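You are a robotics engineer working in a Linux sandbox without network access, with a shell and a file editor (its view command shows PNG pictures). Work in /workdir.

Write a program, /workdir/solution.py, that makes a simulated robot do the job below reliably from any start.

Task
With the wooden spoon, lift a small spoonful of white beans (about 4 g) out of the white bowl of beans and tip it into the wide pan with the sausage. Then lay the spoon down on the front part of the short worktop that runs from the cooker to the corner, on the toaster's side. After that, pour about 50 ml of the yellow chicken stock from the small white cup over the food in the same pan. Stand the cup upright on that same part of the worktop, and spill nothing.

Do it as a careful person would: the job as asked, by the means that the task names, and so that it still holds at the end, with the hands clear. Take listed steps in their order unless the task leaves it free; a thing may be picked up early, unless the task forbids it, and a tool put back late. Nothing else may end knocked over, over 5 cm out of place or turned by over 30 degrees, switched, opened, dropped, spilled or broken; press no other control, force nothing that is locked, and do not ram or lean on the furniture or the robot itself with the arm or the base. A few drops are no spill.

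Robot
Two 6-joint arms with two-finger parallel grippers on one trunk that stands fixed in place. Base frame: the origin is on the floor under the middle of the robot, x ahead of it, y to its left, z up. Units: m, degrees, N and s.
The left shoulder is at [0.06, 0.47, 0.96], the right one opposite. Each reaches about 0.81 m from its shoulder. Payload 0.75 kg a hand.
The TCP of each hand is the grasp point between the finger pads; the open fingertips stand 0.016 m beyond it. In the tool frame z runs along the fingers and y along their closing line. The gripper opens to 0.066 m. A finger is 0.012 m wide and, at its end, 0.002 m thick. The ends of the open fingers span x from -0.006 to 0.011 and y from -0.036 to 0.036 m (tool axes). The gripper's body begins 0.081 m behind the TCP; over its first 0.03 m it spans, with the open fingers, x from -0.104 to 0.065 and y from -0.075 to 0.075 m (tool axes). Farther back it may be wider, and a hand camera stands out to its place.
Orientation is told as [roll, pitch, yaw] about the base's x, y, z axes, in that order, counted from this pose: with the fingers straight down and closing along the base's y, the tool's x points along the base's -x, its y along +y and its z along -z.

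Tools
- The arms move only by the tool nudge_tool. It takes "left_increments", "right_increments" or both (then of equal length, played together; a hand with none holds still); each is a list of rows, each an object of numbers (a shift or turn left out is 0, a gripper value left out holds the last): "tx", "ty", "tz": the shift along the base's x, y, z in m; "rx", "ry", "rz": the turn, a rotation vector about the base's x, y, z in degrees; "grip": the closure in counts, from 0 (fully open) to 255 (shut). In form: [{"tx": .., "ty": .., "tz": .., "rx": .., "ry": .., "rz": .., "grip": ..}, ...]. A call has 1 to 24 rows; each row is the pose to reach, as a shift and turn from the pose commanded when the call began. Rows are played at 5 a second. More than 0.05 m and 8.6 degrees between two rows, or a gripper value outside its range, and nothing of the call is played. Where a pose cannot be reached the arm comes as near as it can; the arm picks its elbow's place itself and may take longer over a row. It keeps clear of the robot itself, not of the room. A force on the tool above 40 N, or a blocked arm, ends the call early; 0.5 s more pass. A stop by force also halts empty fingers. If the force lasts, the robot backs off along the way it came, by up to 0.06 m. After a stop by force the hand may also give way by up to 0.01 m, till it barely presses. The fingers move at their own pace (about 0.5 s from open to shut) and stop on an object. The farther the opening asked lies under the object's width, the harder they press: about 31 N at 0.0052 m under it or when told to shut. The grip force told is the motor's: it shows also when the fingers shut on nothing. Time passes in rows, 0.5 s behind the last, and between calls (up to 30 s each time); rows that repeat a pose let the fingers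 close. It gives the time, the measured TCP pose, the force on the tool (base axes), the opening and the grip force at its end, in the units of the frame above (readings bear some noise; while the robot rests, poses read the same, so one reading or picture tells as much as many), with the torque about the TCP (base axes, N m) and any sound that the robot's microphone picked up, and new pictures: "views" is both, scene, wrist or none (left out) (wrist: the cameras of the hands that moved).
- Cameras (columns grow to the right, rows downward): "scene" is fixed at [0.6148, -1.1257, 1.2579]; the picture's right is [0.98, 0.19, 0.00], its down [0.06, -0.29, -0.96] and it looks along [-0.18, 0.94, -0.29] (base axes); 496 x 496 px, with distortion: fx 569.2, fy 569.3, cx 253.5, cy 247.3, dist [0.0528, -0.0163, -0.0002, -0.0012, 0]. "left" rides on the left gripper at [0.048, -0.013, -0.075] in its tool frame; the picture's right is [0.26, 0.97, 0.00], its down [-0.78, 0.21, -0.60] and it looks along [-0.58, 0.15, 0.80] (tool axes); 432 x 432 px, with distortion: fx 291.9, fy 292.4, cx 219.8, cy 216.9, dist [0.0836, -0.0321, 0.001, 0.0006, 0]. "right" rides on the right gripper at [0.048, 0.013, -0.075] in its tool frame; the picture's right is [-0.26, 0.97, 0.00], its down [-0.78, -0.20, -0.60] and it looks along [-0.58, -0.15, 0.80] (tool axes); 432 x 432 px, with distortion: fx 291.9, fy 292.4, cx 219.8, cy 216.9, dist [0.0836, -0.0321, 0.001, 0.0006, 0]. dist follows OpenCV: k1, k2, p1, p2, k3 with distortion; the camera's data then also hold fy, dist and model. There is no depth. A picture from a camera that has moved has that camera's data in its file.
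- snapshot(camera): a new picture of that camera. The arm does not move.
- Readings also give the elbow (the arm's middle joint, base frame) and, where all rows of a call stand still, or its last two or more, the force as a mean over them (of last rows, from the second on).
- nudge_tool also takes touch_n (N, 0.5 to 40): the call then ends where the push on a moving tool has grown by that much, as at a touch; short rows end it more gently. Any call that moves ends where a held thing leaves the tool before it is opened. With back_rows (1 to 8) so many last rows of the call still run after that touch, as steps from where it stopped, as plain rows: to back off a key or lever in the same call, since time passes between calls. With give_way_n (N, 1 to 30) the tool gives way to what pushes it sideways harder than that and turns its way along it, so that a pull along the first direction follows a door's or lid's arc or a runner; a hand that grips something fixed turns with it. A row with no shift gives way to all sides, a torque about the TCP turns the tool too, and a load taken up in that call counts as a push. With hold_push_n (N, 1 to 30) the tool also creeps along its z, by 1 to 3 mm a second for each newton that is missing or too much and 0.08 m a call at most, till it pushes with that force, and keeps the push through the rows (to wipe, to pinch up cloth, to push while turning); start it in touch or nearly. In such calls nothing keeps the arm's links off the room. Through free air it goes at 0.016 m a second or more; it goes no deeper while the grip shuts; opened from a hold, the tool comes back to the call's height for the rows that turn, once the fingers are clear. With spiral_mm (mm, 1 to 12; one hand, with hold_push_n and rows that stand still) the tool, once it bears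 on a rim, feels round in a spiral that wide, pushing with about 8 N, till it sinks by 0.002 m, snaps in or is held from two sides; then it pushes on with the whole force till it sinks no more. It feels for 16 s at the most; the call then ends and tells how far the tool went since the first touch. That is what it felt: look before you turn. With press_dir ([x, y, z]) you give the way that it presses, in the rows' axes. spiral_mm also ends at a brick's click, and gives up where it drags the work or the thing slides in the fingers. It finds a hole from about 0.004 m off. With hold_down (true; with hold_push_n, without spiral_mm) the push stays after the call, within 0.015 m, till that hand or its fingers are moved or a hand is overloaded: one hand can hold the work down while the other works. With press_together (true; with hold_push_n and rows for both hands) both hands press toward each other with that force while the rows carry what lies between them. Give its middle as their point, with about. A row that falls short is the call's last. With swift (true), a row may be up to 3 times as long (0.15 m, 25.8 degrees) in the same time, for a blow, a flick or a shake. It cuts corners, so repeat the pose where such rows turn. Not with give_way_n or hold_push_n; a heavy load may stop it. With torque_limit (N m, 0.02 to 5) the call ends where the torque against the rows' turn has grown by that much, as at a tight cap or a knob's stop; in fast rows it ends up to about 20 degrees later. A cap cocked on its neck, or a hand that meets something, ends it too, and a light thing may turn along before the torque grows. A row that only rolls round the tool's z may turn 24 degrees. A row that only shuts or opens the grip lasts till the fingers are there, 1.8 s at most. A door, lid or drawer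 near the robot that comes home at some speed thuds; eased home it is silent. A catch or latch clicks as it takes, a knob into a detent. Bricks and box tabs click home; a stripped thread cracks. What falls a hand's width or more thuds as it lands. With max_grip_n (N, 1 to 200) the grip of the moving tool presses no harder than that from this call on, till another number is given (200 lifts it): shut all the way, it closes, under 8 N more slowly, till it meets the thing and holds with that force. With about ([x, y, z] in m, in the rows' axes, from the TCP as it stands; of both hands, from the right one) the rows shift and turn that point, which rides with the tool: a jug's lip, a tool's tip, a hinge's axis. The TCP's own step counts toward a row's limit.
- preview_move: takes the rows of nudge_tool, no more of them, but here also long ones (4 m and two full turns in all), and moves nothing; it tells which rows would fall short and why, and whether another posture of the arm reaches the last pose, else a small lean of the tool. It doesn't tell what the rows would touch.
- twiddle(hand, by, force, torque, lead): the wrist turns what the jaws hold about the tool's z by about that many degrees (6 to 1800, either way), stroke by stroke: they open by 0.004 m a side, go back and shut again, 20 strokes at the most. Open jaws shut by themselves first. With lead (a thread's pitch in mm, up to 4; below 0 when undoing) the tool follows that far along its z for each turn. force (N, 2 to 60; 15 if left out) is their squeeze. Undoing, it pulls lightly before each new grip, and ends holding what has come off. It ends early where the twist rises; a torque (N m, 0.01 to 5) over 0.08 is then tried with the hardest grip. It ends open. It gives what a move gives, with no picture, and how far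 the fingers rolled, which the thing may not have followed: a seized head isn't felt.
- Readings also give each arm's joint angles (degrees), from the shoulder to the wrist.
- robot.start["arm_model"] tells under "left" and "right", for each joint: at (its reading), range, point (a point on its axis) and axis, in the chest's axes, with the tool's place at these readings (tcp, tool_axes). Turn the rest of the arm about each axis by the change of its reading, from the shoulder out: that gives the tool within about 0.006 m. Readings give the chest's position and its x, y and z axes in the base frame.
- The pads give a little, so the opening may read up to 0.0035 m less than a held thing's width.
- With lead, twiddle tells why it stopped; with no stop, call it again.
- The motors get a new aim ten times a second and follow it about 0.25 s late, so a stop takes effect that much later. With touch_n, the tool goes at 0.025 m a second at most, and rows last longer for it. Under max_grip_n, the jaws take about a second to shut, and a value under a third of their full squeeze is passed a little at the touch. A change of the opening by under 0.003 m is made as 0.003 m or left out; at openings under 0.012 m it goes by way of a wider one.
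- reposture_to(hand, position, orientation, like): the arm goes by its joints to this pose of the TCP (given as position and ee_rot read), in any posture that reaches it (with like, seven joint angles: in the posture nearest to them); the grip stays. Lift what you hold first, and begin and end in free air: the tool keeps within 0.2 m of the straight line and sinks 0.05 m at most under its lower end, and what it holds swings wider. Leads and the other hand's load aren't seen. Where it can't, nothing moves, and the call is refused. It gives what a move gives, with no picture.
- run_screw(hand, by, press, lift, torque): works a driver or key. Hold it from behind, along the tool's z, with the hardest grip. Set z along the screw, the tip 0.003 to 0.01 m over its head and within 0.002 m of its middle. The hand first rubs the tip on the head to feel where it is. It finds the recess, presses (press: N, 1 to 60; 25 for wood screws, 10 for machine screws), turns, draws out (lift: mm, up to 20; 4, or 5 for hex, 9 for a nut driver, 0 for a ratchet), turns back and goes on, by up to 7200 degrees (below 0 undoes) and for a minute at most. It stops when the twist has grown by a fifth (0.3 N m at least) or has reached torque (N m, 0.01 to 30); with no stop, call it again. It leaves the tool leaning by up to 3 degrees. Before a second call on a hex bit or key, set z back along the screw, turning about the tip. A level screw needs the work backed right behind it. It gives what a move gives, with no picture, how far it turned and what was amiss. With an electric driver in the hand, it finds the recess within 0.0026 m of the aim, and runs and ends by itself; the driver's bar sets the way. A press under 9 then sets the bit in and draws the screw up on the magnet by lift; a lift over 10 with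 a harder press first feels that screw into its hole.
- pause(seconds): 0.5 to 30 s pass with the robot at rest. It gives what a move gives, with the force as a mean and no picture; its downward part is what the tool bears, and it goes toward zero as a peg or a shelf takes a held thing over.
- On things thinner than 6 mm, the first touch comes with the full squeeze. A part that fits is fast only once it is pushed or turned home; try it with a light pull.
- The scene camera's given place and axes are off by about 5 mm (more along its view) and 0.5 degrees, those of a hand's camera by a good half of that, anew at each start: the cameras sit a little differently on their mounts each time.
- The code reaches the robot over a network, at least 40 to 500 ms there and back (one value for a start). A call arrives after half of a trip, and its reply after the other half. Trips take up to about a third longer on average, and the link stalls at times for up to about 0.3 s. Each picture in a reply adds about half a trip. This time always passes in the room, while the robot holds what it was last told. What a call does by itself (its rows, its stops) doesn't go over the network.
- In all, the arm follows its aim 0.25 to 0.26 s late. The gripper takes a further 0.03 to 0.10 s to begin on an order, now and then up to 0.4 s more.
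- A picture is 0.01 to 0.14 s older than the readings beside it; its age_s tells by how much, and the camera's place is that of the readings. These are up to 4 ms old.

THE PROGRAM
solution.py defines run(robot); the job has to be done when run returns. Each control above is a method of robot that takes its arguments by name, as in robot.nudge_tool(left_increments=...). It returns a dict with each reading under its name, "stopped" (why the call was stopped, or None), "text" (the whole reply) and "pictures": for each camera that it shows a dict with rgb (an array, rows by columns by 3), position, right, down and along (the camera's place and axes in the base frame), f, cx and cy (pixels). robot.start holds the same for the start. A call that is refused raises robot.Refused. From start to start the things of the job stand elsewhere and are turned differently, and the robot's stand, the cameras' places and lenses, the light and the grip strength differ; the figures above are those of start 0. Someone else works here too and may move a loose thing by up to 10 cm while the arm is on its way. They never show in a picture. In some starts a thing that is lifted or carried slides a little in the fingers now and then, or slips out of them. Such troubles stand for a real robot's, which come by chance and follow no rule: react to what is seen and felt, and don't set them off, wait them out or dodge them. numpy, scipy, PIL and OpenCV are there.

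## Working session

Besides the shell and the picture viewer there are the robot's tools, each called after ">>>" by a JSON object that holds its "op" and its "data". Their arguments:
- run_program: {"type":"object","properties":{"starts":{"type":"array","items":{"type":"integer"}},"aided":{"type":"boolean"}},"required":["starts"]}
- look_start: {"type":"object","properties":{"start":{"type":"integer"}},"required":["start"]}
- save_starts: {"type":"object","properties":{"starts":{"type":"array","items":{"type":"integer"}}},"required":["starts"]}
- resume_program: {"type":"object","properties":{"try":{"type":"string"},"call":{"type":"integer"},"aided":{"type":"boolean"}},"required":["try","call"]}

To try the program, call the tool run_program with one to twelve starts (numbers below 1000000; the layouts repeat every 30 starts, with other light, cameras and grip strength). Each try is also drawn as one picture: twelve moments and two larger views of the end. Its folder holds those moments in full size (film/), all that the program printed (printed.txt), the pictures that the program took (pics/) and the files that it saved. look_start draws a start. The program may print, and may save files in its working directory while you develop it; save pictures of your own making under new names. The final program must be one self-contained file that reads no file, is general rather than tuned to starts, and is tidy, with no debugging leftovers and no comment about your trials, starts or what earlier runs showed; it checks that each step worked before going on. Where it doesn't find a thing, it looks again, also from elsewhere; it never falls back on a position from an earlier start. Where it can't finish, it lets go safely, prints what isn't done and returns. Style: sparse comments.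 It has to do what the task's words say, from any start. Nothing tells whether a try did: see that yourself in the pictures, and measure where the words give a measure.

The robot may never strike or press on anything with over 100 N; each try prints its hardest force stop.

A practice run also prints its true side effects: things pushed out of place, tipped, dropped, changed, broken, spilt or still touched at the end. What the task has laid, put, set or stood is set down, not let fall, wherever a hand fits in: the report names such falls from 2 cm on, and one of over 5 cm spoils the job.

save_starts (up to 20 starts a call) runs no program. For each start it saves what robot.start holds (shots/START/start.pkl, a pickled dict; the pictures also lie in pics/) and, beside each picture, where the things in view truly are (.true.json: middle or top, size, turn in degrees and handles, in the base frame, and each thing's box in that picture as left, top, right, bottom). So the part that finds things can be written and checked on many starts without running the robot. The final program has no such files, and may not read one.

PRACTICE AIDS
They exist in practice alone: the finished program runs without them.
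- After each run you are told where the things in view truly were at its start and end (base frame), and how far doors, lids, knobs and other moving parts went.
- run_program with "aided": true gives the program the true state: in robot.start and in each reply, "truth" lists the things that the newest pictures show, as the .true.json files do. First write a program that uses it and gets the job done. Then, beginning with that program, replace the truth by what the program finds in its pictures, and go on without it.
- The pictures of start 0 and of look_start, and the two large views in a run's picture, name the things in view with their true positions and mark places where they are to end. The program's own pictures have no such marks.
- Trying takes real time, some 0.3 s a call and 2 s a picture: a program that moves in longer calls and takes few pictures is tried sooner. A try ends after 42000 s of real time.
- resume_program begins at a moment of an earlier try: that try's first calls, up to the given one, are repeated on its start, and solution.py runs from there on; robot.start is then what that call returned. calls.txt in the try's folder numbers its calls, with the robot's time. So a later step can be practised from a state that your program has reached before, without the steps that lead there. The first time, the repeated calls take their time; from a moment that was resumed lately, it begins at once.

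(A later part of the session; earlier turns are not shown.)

View /workdir/view/pan2_042.png

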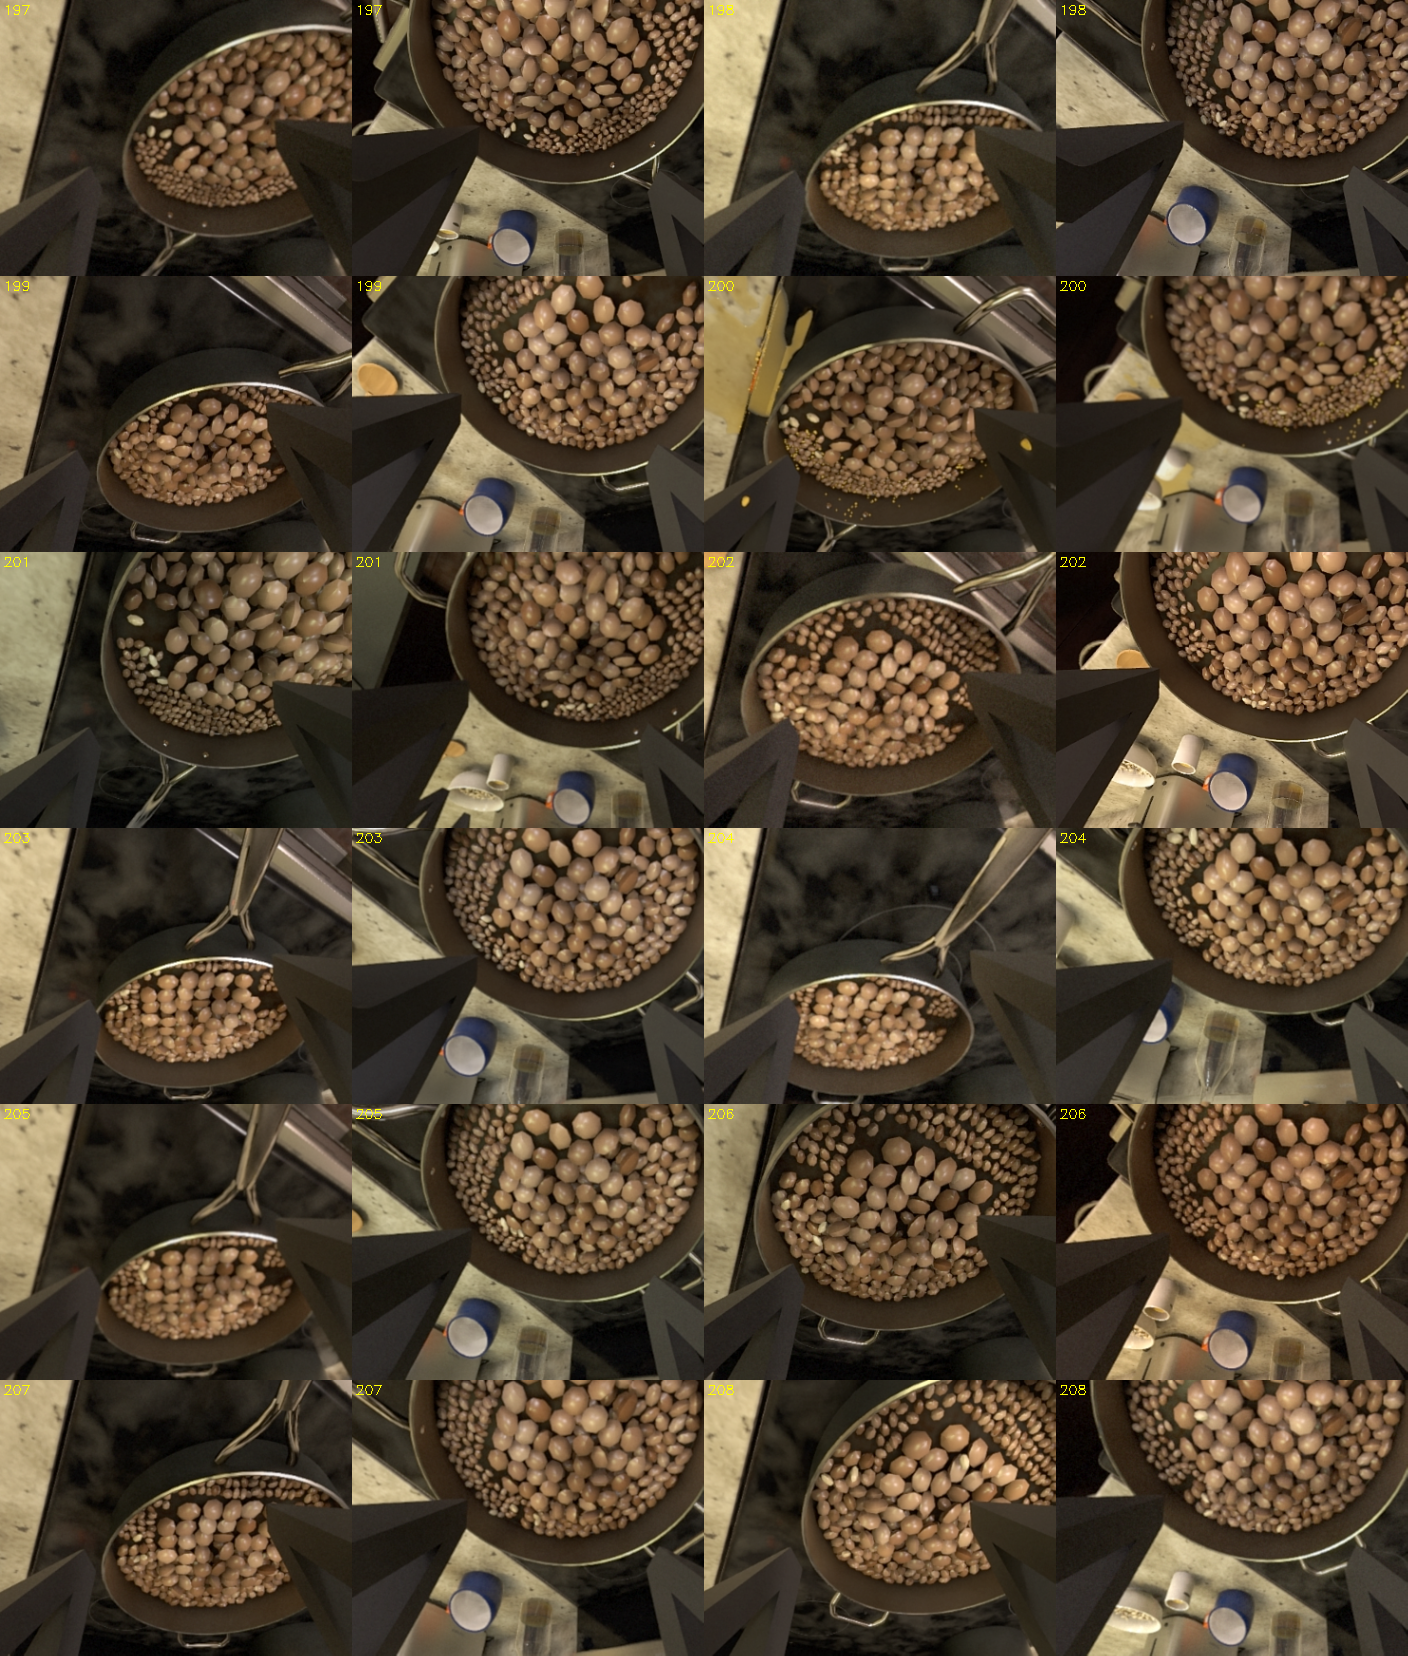

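```bash
cd /workdir && sed -n 1,620p solution.py
```

```text
"""Spoon beans into the pan, pour stock over them, and put spoon and cup back on the worktop.

The right arm does the work. It first calibrates its joints on the worktop's speckle, so that
everything after is measured by its camera and planned in one consistent frame. The left hand's
camera counts the beans on the spoon and keeps an eye on the pan.
"""
from itertools import product

import cv2
import numpy as np
from scipy.ndimage import binary_fill_holes, map_coordinates
from scipy.optimize import brentq, least_squares
from scipy.spatial.transform import Rotation

X, Y, Z = np.eye(3)
DOWN = np.diag([-1.0, 1.0, -1.0])

SHOULDER = {'right': np.array([0.06, -0.47, 0.96]), 'left': np.array([0.06, 0.47, 0.96])}
UPPER_ARM, CRANK, FOREARM, HAND = 0.3059, 11.31, 0.3, 0.2
# Narrower than the joints' ranges: a stretched elbow reads false forces and a straight wrist flips.
JOINT_LOW = np.array([-172, -100, 48, -120, 16, -168.0])
JOINT_HIGH = np.array([172, 68, 170, 120, 122, 168.0])

TOP = 0.914


class Trouble(Exception):
    """A step did not work."""


class Lost(Trouble):
    """The held thing left the fingers."""


def unit(v):
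    v = np.asarray(v, float)
    return v / np.linalg.norm(v, axis=-1, keepdims=True)


def spin(rotvec):
    return cv2.Rodrigues(np.radians(np.asarray(rotvec, float)))[0]


def turn(axis, degrees):
    return spin(degrees * np.asarray(axis))


def rotvec(R):
    return Rotation.from_matrix(R).as_rotvec(degrees=True)


def level(heading):
    return np.array([np.cos(np.radians(heading)), np.sin(np.radians(heading)), 0.0])


def bearing(v):
    return np.degrees(np.arctan2(v[1], v[0]))


def apart(a, b):
    return np.linalg.norm((a - b)[..., :2], axis=-1)


def at_height(p, z):
    return np.array([p[0], p[1], z])


def aim(heading, lean=0.0, roll=0.0):
    """Tool axes with the camera facing the heading and the fingers leaning that way."""
    return turn(Z, heading) @ turn(X, roll) @ turn(Y, -lean) @ DOWN


def ring(centre, radius, n=72, ahead=0.0):
    t = np.arange(n) * 2 * np.pi / n + ahead
    return centre + radius * np.stack([np.cos(t), np.sin(t), 0 * t], 1)


# ---------------------------------------------------------------- kinematics

def forward(side, q):
    upper = turn(Z, q[0]) @ turn(Y, q[1])
    fore = upper @ turn(Y, q[2])
    R = fore @ Rotation.from_euler('ZYZ', q[3:], degrees=True).as_matrix()
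    return SHOULDER[side] + upper @ turn(Y, CRANK) @ Z * UPPER_ARM + fore @ Z * FOREARM + R @ Z * HAND, R


def inverse(side, p, R):
    w = p - R[:, 2] * HAND - SHOULDER[side]
    c = np.clip((w @ w - UPPER_ARM ** 2 - FOREARM ** 2) / (2 * UPPER_ARM * FOREARM), -1, 1)
    bend = np.arccos(c)
    rise = np.arctan2(np.hypot(w[0], w[1]), w[2]) - np.arctan2(FOREARM * np.sin(bend), UPPER_ARM + FOREARM * c)
    q = [bearing(w), np.degrees(rise) - CRANK, np.degrees(bend) + CRANK]
    M = (turn(Z, q[0]) @ turn(Y, q[1] + q[2])).T @ R
    return np.r_[q, np.degrees([np.arctan2(M[1, 2], M[0, 2]), np.arccos(np.clip(M[2, 2], -1, 1)),
                                np.arctan2(M[2, 1], -M[2, 0])])]


class Model:
    """How the hand and its camera truly lie against the motors' readings."""

    # joints 2 to 6 (degrees), camera tilt (degrees), tool shift and height of the stand (m)
    SPREAD = np.array([0.6, 0.8, 3.0, 1.2, 3.0, 0.3, 0.3, 0.004, 0.003, 0.005, 0.008])

    def __init__(self, side, x=np.zeros(11), camera_shift=np.zeros(3)):
        self.side, self.x, self.camera_shift = side, x, camera_shift
        self.offsets, self.camera_tilt = np.r_[0, x[:5]], spin([x[5], x[6], 0])
        self.tool_shift, self.lift = x[7:10], x[10] * Z

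    def true(self, p, R):
        p, R = forward(self.side, inverse(self.side, p, R) + self.offsets)
        return p + R @ self.tool_shift + self.lift, R

    def joints(self, p, R):
        return inverse(self.side, p - R @ self.tool_shift - self.lift, R) - self.offsets

    def reaches(self, *poses, spare=2.0):
        joints = (self.joints(*pose) for pose in poses)
        return all((q > JOINT_LOW + spare).all() and (q < JOINT_HIGH - spare).all() for q in joints)


def read_pose(reply, side):
    R = Rotation.from_euler('xyz', reply[side + '_ee_rot'], degrees=True).as_matrix() @ DOWN
    return np.array(reply[side + '_position'], float), R


# ---------------------------------------------------------------- pictures

class Picture:
    """A picture of a hand's camera, placed in the room by the model."""

    def __init__(self, reply, model):
        self.lens = lens = reply['pictures'][model.side]
        self.rgb = np.asarray(lens['rgb'], np.float32)
        self.read = p, R = read_pose(reply, model.side)
        self.width = reply[model.side + '_width']
        axes = Rotation.from_matrix(np.array([lens['right'], lens['down'], lens['along']]).T).as_matrix()
        self.mount = R.T @ (np.asarray(lens['position']) - p), R.T @ axes
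        self.place(model)

    def place(self, model, slip=np.zeros(6)):
        p, R = model.true(*self.read)
        self.hand = p, R = p + slip[:3], spin(slip[3:]) @ R
        self.eye = p + R @ (self.mount[0] + model.camera_shift)
        self.axes = R @ model.camera_tilt @ self.mount[1]

    def from_tool(self, points):
        return self.hand[0] + np.asarray(points) @ self.hand[1].T

    def to_tool(self, points):
        return (np.asarray(points) - self.hand[0]) @ self.hand[1]

    def project(self, points):
        v = (np.asarray(points) - self.eye) @ self.axes
        depth = np.maximum(v[..., 2], 1e-4)
        x, y = v[..., 0] / depth, v[..., 1] / depth
        k1, k2, p1, p2 = self.lens['dist'][:4]
        r2 = np.minimum(x * x + y * y, 2.0)
        g = 1 + k1 * r2 + k2 * r2 * r2
        u = self.lens['f'] * (x * g + 2 * p1 * x * y + p2 * (r2 + 2 * x * x)) + self.lens['cx']
        w = self.lens['fy'] * (y * g + p1 * (r2 + 2 * y * y) + 2 * p2 * x * y) + self.lens['cy']
        return np.clip(np.stack([u, w], -1), -5000, 5000)

    def rays(self, pixels):
        lens = self.lens
        K = np.array([[lens['f'], 0, lens['cx']], [0, lens['fy'], lens['cy']], [0, 0, 1.0]])
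        xy = cv2.undistortPoints(np.asarray(pixels, float).reshape(-1, 1, 2), K, np.asarray(lens['dist'], float))
        return np.c_[xy[:, 0], np.ones(len(xy))] @ self.axes.T

    def on_plane(self, pixels, z):
        rays = self.rays(pixels)
        return self.eye + rays * ((z - self.eye[2]) / np.minimum(rays[:, 2], -1e-3))[:, None]

    def sample(self, image, points):
        return cv2.remap(np.asarray(image, np.float32), self.project(points).astype(np.float32), None, cv2.INTER_LINEAR)

    def colours(self, tint, blur=0.8):
        """Brightness, redness and yellowness, the last two as log ratios against the worktop's tint."""
        r, g, b = np.moveaxis(cv2.GaussianBlur(self.rgb, (0, 0), blur) + 6, 2, 0)
        return (r + g + b) / 3 - 6, np.log(r / g) - tint[0], np.log(g / b) - tint[1]

    def tint(self):
        light, red, yellow = self.colours((0, 0))
        bright = light > 0.6 * np.percentile(light, 95)
        return np.array([np.median(red[bright]), np.median(yellow[bright])])


class Grid:
    """A level raster over the room; rows run along y and columns along x."""

    def __init__(self, x0, x1, y0, y1, step):
        self.origin, self.step = np.array([x0, y0]), step
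        self.xy = np.stack(np.meshgrid(np.arange(x0, x1, step), np.arange(y0, y1, step)), -1)

    def points(self, z):
        return np.dstack([self.xy, np.full(self.xy.shape[:2], z)])

    def place(self, cells, z):
        xy = self.origin + self.step * np.asarray(cells, float)
        return np.concatenate([xy, np.full(xy.shape[:-1] + (1,), z)], -1)


def shrink(mask, n):
    return cv2.erode(mask.astype(np.uint8), cv2.getStructuringElement(cv2.MORPH_ELLIPSE, (n, n))) > 0


def grow(mask, n):
    return cv2.dilate(mask.astype(np.uint8), cv2.getStructuringElement(cv2.MORPH_ELLIPSE, (n, n))) > 0


def blobs(mask, least):
    """Masks of the connected parts with at least so many cells, the largest first."""
    n, labels, stats, _ = cv2.connectedComponentsWithStats(mask.astype(np.uint8))
    order = sorted(range(1, n), key=lambda i: -stats[i, cv2.CC_STAT_AREA])
    return [labels == i for i in order if stats[i, cv2.CC_STAT_AREA] >= least]


def cells(mask):
    return np.argwhere(mask)[:, ::-1].astype(float)


def contrast(image, on, ahead, reach, aside=0):
    """For rows of outline pixels: by how much the image is higher on the left of their way."""
    way = unit(ahead - on + 1e-9)
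    leftward = np.stack([way[..., 1], -way[..., 0]], -1)
    left, right = (cv2.remap(image, (on + by * leftward).astype(np.float32), None, cv2.INTER_LINEAR,
                             borderValue=np.nan) for by in (aside + reach, aside - reach))
    return np.nan_to_num(left - right)


def lattice(middle, spans, counts):
    return middle + np.stack(np.meshgrid(*map(np.linspace, np.negative(spans), spans, counts)), -1).reshape(-1, len(spans))


def fit_outline(image, outline, x, spread, reaches, least, usable=None, signed=True):
    """Adjust x till outline(x) lies on the image's edges.

    outline(x) gives pixels on the edge and pixels a little farther along it, with the higher values on the
    left of that way. Returns x and, for each point, whether an edge of at least that slope was met there.
    """
    start = x = np.asarray(x, float)
    for reach in reaches:
        on, ahead = outline(x)
        way = unit(ahead - on + 1e-9)
        normal = np.stack([way[:, 1], -way[:, 0]], 1)
        steps = np.arange(-reach, reach + 0.01, 0.25)
        probes = on[:, None] + steps[:, None] * normal[:, None]
        slope = 4 * np.gradient(map_coordinates(image, [probes[..., 1], probes[..., 0]], order=1, cval=np.nan), axis=1)
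        slope = cv2.GaussianBlur(np.nan_to_num(slope), (7, 1), 1.5)
        slope = slope if signed else np.abs(slope)
        best = (slope * (1 - 0.4 * (steps / reach) ** 2)).argmax(1)
        found = on + steps[best, None] * normal
        good = (slope[np.arange(len(on)), best] > least) & (best > 0) & (best < len(steps) - 1)
        if usable is not None:
            good &= map_coordinates(usable.astype(np.uint8), [found[:, 1], found[:, 0]], order=0) > 0

        def misses(v):
            return ((outline(v)[0] - found) * normal).sum(1)

        def misfit(v, soft=max(0.5, reach / 4 * (reach > 5))):
            miss = misses(v)[good] / soft
            return np.r_[soft * np.sign(miss) * np.sqrt(np.log1p(miss ** 2)), 0.5 * (v - start) / spread]

        x = least_squares(misfit, x, x_scale=spread).x
    return x, good & (np.abs(misses(x)) < 1.2)


# ---------------------------------------------------------------- calibration

WORKTOP = Grid(0.22, 0.78, -0.85, -0.05, 0.00125)
PATCH = 13


def stone(picture, tint):
    light, red, yellow = picture.colours(tint, 1.0)
    return shrink(grow((light > 45) & (np.abs(red) < 0.08) & (np.abs(yellow) < 0.12), 5), 9)


def speckle(picture, tint):
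    """The worktop's texture as seen from straight above, and where it is visible."""
    points = WORKTOP.points(TOP)
    sight = points - picture.eye
    near = (sight ** 2).sum(2) / np.abs(sight[..., 2]) < 0.9
    seen = ((picture.sample(stone(picture, tint), points) > 0.99) & near).astype(np.float32)
    texture = picture.sample(np.log(picture.rgb.mean(2) + 6), points)
    texture -= cv2.GaussianBlur(texture * seen, (0, 0), 6) / (cv2.GaussianBlur(seen, (0, 0), 6) + 1e-6)
    return cv2.GaussianBlur(texture * seen, (0, 0), 0.9) * seen, seen


def match_speckle(a, b, reach):
    """Cells of two speckle maps that show the same spot."""
    size, edge = 2 * PATCH + 1, PATCH + reach
    both = (cv2.blur(a[1], (size, size)) > 0.85) & (cv2.blur(b[1], (size, size)) > (0.85 if reach < 10 else 0.3))
    pairs = []
    for row in range(edge, both.shape[0] - edge, 11):
        for col in range(edge, both.shape[1] - edge, 11):
            if not both[row, col]:
                continue
            score = cv2.matchTemplate(b[0][row - edge:row + edge + 1, col - edge:col + edge + 1],
                                      a[0][row - PATCH:row + PATCH + 1, col - PATCH:col + PATCH + 1],
                                      cv2.TM_CCOEFF_NORMED)
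            _, peak, _, (i, j) = cv2.minMaxLoc(score)
            if peak > 0.55 and 0 < i < 2 * reach and 0 < j < 2 * reach:
                fine = [0.5 * (lo - hi) / (lo - 2 * peak + hi - 1e-9) for lo, hi in
                        ((score[j, i - 1], score[j, i + 1]), (score[j - 1, i], score[j + 1, i]))]
                pairs.append((col, row, col + i - reach + fine[0], row + j - reach + fine[1]))
    pairs = np.array(pairs, float).reshape(-1, 4)
    if len(pairs) < 14:
        return pairs[:0]
    _, agree = cv2.findHomography(pairs[:, :2], pairs[:, 2:], cv2.RANSAC, 1.5 if reach > 10 else 0.7)
    return pairs[agree[:, 0] > 0] if agree is not None and agree.sum() >= 14 else pairs[:0]


def calibrate_joints(pictures, tint, model):
    """Fit the model so that all pictures agree on the worktop; also tells how many pictures took part."""
    spread = np.r_[Model.SPREAD, np.tile([0.0004] * 3 + [0.08] * 3, len(pictures))]
    x = np.r_[model.x, np.zeros(6 * len(pictures))] / spread

    def place_all(v):
        placed = Model(model.side, (v * spread)[:11], model.camera_shift)
        for picture, slip in zip(pictures, (v * spread)[11:].reshape(-1, 6)):
            picture.place(placed, slip)
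        return placed

    for reach in (36, 8, 4):
        place_all(x)
        maps = [speckle(picture, tint) for picture in pictures]
        links = []
        for i in range(len(pictures)):
            for j in range(max(0, i - 2) if reach > 10 else 0, i):
                pairs = match_speckle(maps[i], maps[j], reach)
                if len(pairs):
                    pairs = pairs[::len(pairs) // 40 + 1]
                    links.append([(k, (WORKTOP.place(c, TOP) - pictures[k].eye) @ pictures[k].axes)
                                  for k, c in ((i, pairs[:, :2]), (j, pairs[:, 2:]))])
        if not links:
            return model, 0

        def spots(k, rays):
            rays = rays @ pictures[k].axes.T
            return pictures[k].eye[:2] + rays[:, :2] * (TOP - pictures[k].eye[2]) / rays[:, 2:]

        def misfit(v):
            place_all(v)
            gaps = np.concatenate([(spots(*a) - spots(*b)).ravel() for a, b in links]) / 0.0004
            return np.r_[gaps / (1 + gaps ** 2 / 4) ** 0.25, v]

        x = least_squares(misfit, x, max_nfev=12).x
    return place_all(x), len({k for link in links for k, _ in link})


def calibrate_fingers(pictures, model):
    """Find the camera's place against the open fingertips, which stay dark in every picture."""
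    picture = pictures[-1]
    image = np.mean([np.minimum(p.rgb.mean(2), 100) for p in pictures], 0)
    image = cv2.GaussianBlur(image.astype(np.float32), (0, 0), 0.8)
    half = picture.width / 2 - 0.0005
    corners = np.array([[0.011, half + 0.0125, 0.005], [0.011, half, 0.016], [0.001, half, 0.016],
                        [-0.0048, half, -0.010]])
    t = np.linspace(0.15, 0.85, 10)[:, None]
    sides = [(a, b) for c in (corners[::-1], corners * [1, -1, 1]) for a, b in zip(c, c[1:])]
    on, ahead = (np.vstack([a + (b - a) * (t + d) for a, b in sides]) for d in (0, 0.01))

    def outline(shift):
        return picture.project(picture.from_tool(on - shift)), picture.project(picture.from_tool(ahead - shift))

    shift, good = fit_outline(image, outline, np.zeros(3), np.full(3, 0.004), (22, 10, 4, 3), 3.0)
    if good.mean() < 0.5:
        return model
    x = model.x.copy()
    x[7:10] -= shift
    return Model(model.side, x, model.camera_shift + shift)


# ---------------------------------------------------------------- finding things

SPOON_LENGTH, HEAD_LENGTH, HEAD_WIDTH = 0.326, 0.075, 0.0516
HANDLE_HEIGHT, HEAD_HEIGHT = 0.007, 0.011
CUP_RADIUS, CUP_HEIGHT = 0.0248, 0.072
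BOWL_RADIUS, BOWL_HEIGHT = 0.074, 0.072
PAN_RADIUS, PAN_RIM, FOOD_TOP = 0.157, 0.99, 0.944
CUP_SHAPE = ((0.0243, 0.0725), (CUP_RADIUS, 0.071), (0.024, 0.008), (0.021, 0.001))
BOWL_SHAPE = ((BOWL_RADIUS, 0.071), (0.071, 0.052), (0.065, 0.034), (0.053, 0.016))

COUNTER = Grid(0.2, 0.76, -0.8, -0.04, 0.001)
HOB = Grid(0.25, 0.85, -0.2, 0.4, 0.003)


def wood(picture, tint):
    light, red, yellow = picture.colours(tint)
    return (light > 30) & (red > 0.1) & (red < 0.42) & (yellow > 0.06) & (yellow < 0.65)


def stock(picture, tint):
    light, red, yellow = picture.colours(tint)
    return (light > 35) & (yellow > 0.6) & (yellow > 2.8 * red)


def find_edges(pictures, tint):
    """The worktop's front edge (x) and its edge at the cooker (y), or None."""
    seen = np.max([picture.sample(stone(picture, tint), COUNTER.points(TOP)) for picture in pictures], 0) > 0.9
    for top in blobs(shrink(seen, 21), 20000)[:1]:
        x, y = COUNTER.xy[top].T
        front = np.percentile(x[(y > -0.55) & (y < -0.25)], 0.5) - 0.013
        ends = [y[np.abs(x - front - deep) < 0.01].max(initial=-1) for deep in np.arange(0.02, 0.25, 0.02)]
        return front, np.median(ends) + 0.012
    return None


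def find_spoon(picture, tint):
    """The middle of the spoon's head and the level way from handle to head, on the worktop or the bowl, or None."""
    for rest in (TOP, TOP + BOWL_HEIGHT):
        z = rest + HANDLE_HEIGHT
        for blob in blobs(picture.sample(wood(picture, tint), COUNTER.points(z)) > 0.5, 3000)[:4]:
            head = blobs(grow(shrink(binary_fill_holes(blob), 27), 27), 2300)
            if not head or head[0].sum() > 4000:
                continue
            handle = cells(blob & ~grow(head[0], 15))
            if len(handle) < 600:
                continue
            *way, x, y = cv2.fitLine(handle.astype(np.float32), cv2.DIST_HUBER, 0, 0.01, 0.01).ravel()
            straight = np.abs((handle - [x, y]) @ [way[1], -way[0]]) < 10
            anchor, way = COUNTER.place([x, y], z), np.r_[way, 0.0]
            middle = picture.on_plane(picture.project(COUNTER.place(cells(head[0]).mean(0), z)), rest + HEAD_HEIGHT)[0]
            way *= np.sign((middle - anchor) @ way)
            if straight.sum() > 600 and abs((middle - anchor) @ np.cross(Z, way)) < 0.008:
                return at_height(anchor + way * ((middle - anchor) @ way), rest + HEAD_HEIGHT), way
    return None


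def handle_shift(picture, tint, head, way):
    """How far to the side the lying spoon's handle is found, or None if it is not about in its place."""
    across = np.cross(Z, way)
    strip = Grid(HEAD_LENGTH / 2 - SPOON_LENGTH, -0.05, -0.016, 0.016, 0.0005)
    points = head - Z * (HEAD_HEIGHT - HANDLE_HEIGHT) + strip.xy @ [way, across]
    mask = picture.sample(wood(picture, tint), points)
    width = mask.sum(0) * strip.step
    whole = (width > 0.007) & (width < 0.016) & (mask[0] + mask[-1] == 0)
    marks = head + box((-0.052, -0.048, -0.02, -0.015), (-0.012, 0.012), 0)[:, :2].reshape(2, 4, 2) @ [way, across]
    neck, dish = np.split(picture.sample(wood(picture, tint), marks), 2, 1)
    if whole.sum() * strip.step < 0.03 or neck.mean() > 0.4 or dish.mean() < 0.4:
        return None
    return across * np.median(np.average(strip.xy[:, whole, 1], 0, mask[:, whole]))


def silhouette(picture, foot, shape):
    """The points that outline an upright round thing, counted from its foot, and points just ahead of them."""
    on = np.vstack([ring(Z * h, r) for r, h in shape])
    hull = on[cv2.convexHull(picture.project(foot + on).astype(np.float32), returnPoints=False)[::-1, 0]]
    hull = np.vstack([hull, hull[:1]])
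    run = np.r_[0, np.cumsum(np.linalg.norm(np.diff(picture.project(foot + hull), axis=0), axis=1))]
    along = np.linspace(0, run[-1], 90, endpoint=False)
    return [np.stack([np.interp(along + d, run, c) for c in hull.T], 1) for d in (0, 0.5)]


def fit_china(picture, guess, shape, search):
    """Where a white round thing stands near the guess, and the share of its outline that was seen."""
    image = np.log(cv2.GaussianBlur(picture.rgb[..., 2], (0, 0), 0.7) + 10)
    lit = shrink(picture.rgb.mean(2) > 0.3 * np.percentile(picture.rgb.mean(2), 90), 3)
    foot = at_height(guess, TOP)
    on, ahead = silhouette(picture, foot, shape)
    places = Grid(-search, search, -search, search, 0.0015).points(0).reshape(-1, 1, 3) + foot
    edges = contrast(image, picture.project(places + on), picture.project(places + ahead), 1.5)
    foot = places[np.clip(edges, -0.1, 0.3).mean(1).argmax(), 0]
    on, ahead = silhouette(picture, foot, shape)

    def outline(v):
        return [picture.project(v[:3] + points * [v[3], v[3], 1]) for points in (on, ahead)]

    v, good = fit_outline(image, outline, [*foot, 1], np.array([0.01, 0.01, 0.0002, 0.005]), (4, 3), 0.04, lit)
    return at_height(v, TOP), good.mean()


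def find_cup(picture, tint):
    """The middle of the cup's foot, or None."""
    mask = picture.sample(stock(picture, tint), COUNTER.points(TOP + 0.05)) > 0.5
    fits = [fit_china(picture, COUNTER.place(cells(blob).mean(0), TOP), CUP_SHAPE, 0.03)
            for blob in blobs(shrink(mask, 5), 60)[:6]]
    foot, seen = max(fits, key=lambda fit: fit[1], default=(None, 0))
    return foot if seen > 0.5 else None


def find_bowl(picture, tint, least=0.45):
    """The middle of the bowl's foot, or None."""
    light, red, yellow = picture.colours(tint, 1.5)
    points = COUNTER.points(TOP + BOWL_HEIGHT - 0.01)[::3, ::3]
    bright = light > 0.55 * np.percentile(light, 95)
    china = picture.sample(bright & (yellow < -0.07), points)
    beans = picture.sample(bright & (yellow > 0.04) & (yellow < 0.35) & (red > -0.02) & (red < 0.12), points)
    radius = 0.003 * np.hypot(*np.mgrid[-26:27, -26:27])
    wall, middle = ((radius > 0.06) & (radius < 0.075)).astype(np.float32), (radius < 0.035).astype(np.float32)
    score = (cv2.filter2D(china, -1, wall / wall.sum(), borderType=cv2.BORDER_CONSTANT)
             * (0.3 + cv2.filter2D(beans, -1, middle / middle.sum(), borderType=cv2.BORDER_CONSTANT)))
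    foot, seen = fit_china(picture, points.reshape(-1, 3)[score.argmax()], BOWL_SHAPE, 0.03)
    return foot if seen > least and score.max() > least / 3 else None


def find_pan(picture, tint):
    """The middle of the food in the pan, found by the rim that runs round the sausage, or None."""
    light, red, yellow = picture.colours(tint)
    meat = (light > 45) & (red > 0.13) & (red < 0.55) & (yellow < 0.2)
    image = np.log(light + 10)

    def outline(v):
        return [picture.project(ring(v[..., None, :], PAN_RADIUS, 90, ahead)) for ahead in (0, 0.01)]

    for blob in blobs(shrink(grow(picture.sample(meat, HOB.points(FOOD_TOP)) > 0.5, 9), 13), 1200)[:2]:
        places = lattice(HOB.place(cells(blob).mean(0), PAN_RIM), (0.09, 0.09, 0), (73, 73, 1))
        place = places[np.clip(contrast(image, *outline(places), 2), -0.8, 0.6).sum(1).argmax()]
        place, good = fit_outline(image, outline, place, np.array([0.01, 0.01, 0.0005]), (4, 3), 0.04)
        if good.mean() > 0.28:
            return at_height(place, FOOD_TOP)
    return None


def food_shift(before, now, pan):
    """How far the food has clearly moved between two pictures from one place."""
    views = [picture.sample(picture.rgb[..., 0], pan + Grid(-r, r, -r, r, 0.002).points(0))
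             for picture, r in ((now, 0.2), (before, 0.09))]
    score = cv2.matchTemplate(*(v - cv2.GaussianBlur(v, (0, 0), 5) for v in views), cv2.TM_CCORR_NORMED)
    _, best, _, cell = cv2.minMaxLoc(score)
    return np.r_[np.array(cell) - 55, 0] * 0.002 * (best > max(0.3, 1.3 * score[50:61, 50:61].max()))


def bean_level(pictures, bowl):
    """The height at which two views of the beans agree best."""
    disc = Grid(-0.04, 0.04, -0.04, 0.04, 0.0008)
    inside = np.linalg.norm(disc.xy, axis=2) < 0.04
    heights = np.arange(TOP + 0.015, TOP + BOWL_HEIGHT, 0.001)
    logs = [np.log(cv2.GaussianBlur(picture.rgb.mean(2), (0, 0), 0.8) + 6) for picture in pictures]
    scores = []
    for z in heights:
        views = [picture.sample(image, disc.points(z) + at_height(bowl, 0)) for picture, image in zip(pictures, logs)]
        scores.append(np.corrcoef([(v - cv2.GaussianBlur(v, (0, 0), 10))[inside] for v in views])[0, 1])
    return heights[np.argmax(scores)] if np.max(scores) > 0.3 else None


# ---------------------------------------------------------------- the spoon in the hand

PAD = 0.004
HANDLE_SHAPE = (-0.29, -0.23, -0.17, -0.12, -0.08, -0.04), (0.005, 0.0056, 0.006, 0.0055, 0.005, 0.0046)


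def head_rim(t):
    """Points on the rim of the spoon's head, in the spoon's frame."""
    return np.stack([HEAD_LENGTH / 2 * np.cos(t), HEAD_WIDTH / 2 * np.sin(t) * (1 + 0.115 * np.cos(t)), 0 * t + 0.0035], -1)


def seat_depth(opening):
    """The fingers close in toward their tips, so the opening tells how deep the handle lies."""
    return 0.010 - (0.0092 - opening) / 0.26


def seat_pose(seat):
    """The spoon's pose in the tool frame, from its lever, its place on the pads, and its lean, yaw and roll."""
    seat = np.asarray(seat, float)
    R = DOWN @ Rotation.from_euler('YZX', seat[..., 3:], degrees=True).as_matrix()
    return np.stack([0 * seat[..., 0] + PAD, seat[..., 1], seat[..., 2]], -1) + R[..., 0] * seat[..., :1], R


def held_outline(picture, seats):
    """For each seat: pixels on the spoon's edge, pixels just ahead of them, and which the fingers leave in view."""
    origin, R = seat_pose(seats)
    eye = np.einsum('ni,nij->nj', picture.to_tool(picture.eye) - origin, R)
    along = np.linspace(0.06, -0.06, 40) - seats[:, :1]
    side = unit(np.cross(eye, X))[:, None] * np.interp(along, *HANDLE_SHAPE)[..., None]
    t = np.radians(np.linspace(-150, 150, 50))
    axis, rims = along[..., None] * X, [np.broadcast_to(head_rim(t + d), (len(seats), 50, 3)) for d in (0, 0.01)]
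    on = np.concatenate([axis + side, axis - side, rims[0]], 1)
    ahead = np.concatenate([axis + side - 1e-4 * X, axis - side + 1e-4 * X, rims[1]], 1)
    on, ahead = (np.einsum('nij,nkj->nki', R, points) + origin[:, None] for points in (on, ahead))
    eye = picture.to_tool(picture.eye)
    past = eye + (on - eye) * ((eye[0] - 0.021) / np.maximum(eye[0] - on[..., :1], 1e-3))
    gap = picture.width / 2 + 0.092 * (0.016 - past[..., 2])
    seen = (on[..., 0] > 0.016) | ((on[..., 0] < -0.014) & (past[..., 1] < gap - 0.0008) & (on[..., 1] < 0.002))
    return picture.project(picture.from_tool(on)), picture.project(picture.from_tool(ahead)), seen


def fit_seat(picture, tint, guess):
    """How the spoon sits in the fingers, and the share of its outline that was seen."""
    r, g, _ = np.moveaxis(cv2.GaussianBlur(picture.rgb, (0, 0), 0.8), 2, 0)
    image = (r - np.exp(tint[0]) * g) / (cv2.GaussianBlur(g, (0, 0), 6) + 25)
    seat = np.r_[guess[0], -0.0005, seat_depth(picture.width) - 0.002, 20, 0, guess[5]]
    for reach, spans, counts in ((4, (0, 0, 0.004, 30, 0, 0), (1, 1, 3, 41, 1, 1)),
                                 (2, (0, 0.0006, 0.002, 2.5, 0.3, 14), (1, 3, 3, 7, 3, 5))):
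        seats = lattice(seat, spans, counts)
        on, ahead, seen = held_outline(picture, seats)
        score = (np.clip(contrast(image, on, ahead, reach), -0.1, 0.12) * seen).sum(1)
        seat = seats[(score - 0.01 * np.abs(seats - guess)[:, [3, 5]].sum(1)).argmax()]
    seen = held_outline(picture, seat[None])[2][0]
    seat, good = fit_outline(image, lambda v: [part[0, seen] for part in held_outline(picture, v[None])[:2]], seat,
                             np.array([0.001, 0.0003, 0.002, 3, 0.3, 2]), (4, 3), 0.012)
    return seat, good.mean()


DISH = Grid(-0.044, 0.044, -0.032, 0.032, 0.0005)
BEAN_AREA, OVERLAP = 1.15e-4, 0.035


def find_dish(picture, head, axes):
    """The spoon's head as seen from straight above, or None."""
    r, _, b = np.moveaxis(cv2.GaussianBlur(picture.rgb, (0, 0), 0.8), 2, 0)
    image = (r - b) / np.percentile(r - b, 99)
    t = np.radians(np.linspace(-160, 160, 60))

    def outline(v):
        return [picture.project(v[..., None, :3] + head_rim(t + d) @ axes.T @ turn(Z, -v.flat[3])) for d in (0, 0.01)]

    def fit(yaw):
        places = lattice(np.r_[head, yaw], (0.06, 0.06, 0.025, 0), (41, 41, 4, 1))
        on, ahead = outline(places)
        inside = cv2.remap(image, (0.7 * on + 0.3 * on.mean(1, keepdims=True)).astype(np.float32), None, cv2.INTER_LINEAR)
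        place = places[(np.clip(contrast(image, on, ahead, 3), -0.1, 0.3) + 0.2 * inside).sum(1).argmax()]
        place, good = fit_outline(image, outline, place, np.array([0.004, 0.004, 0.01, 4]), (6, 4, 3), 0.03)
        return place, good.mean()

    place, seen = max(map(fit, (0, -10, 10)), key=lambda found: found[1])
    if seen < 0.55:
        return None
    return picture.sample(picture.rgb, place[:3] + DISH.points(0.0035) @ (turn(Z, place[3]) @ axes).T)
```

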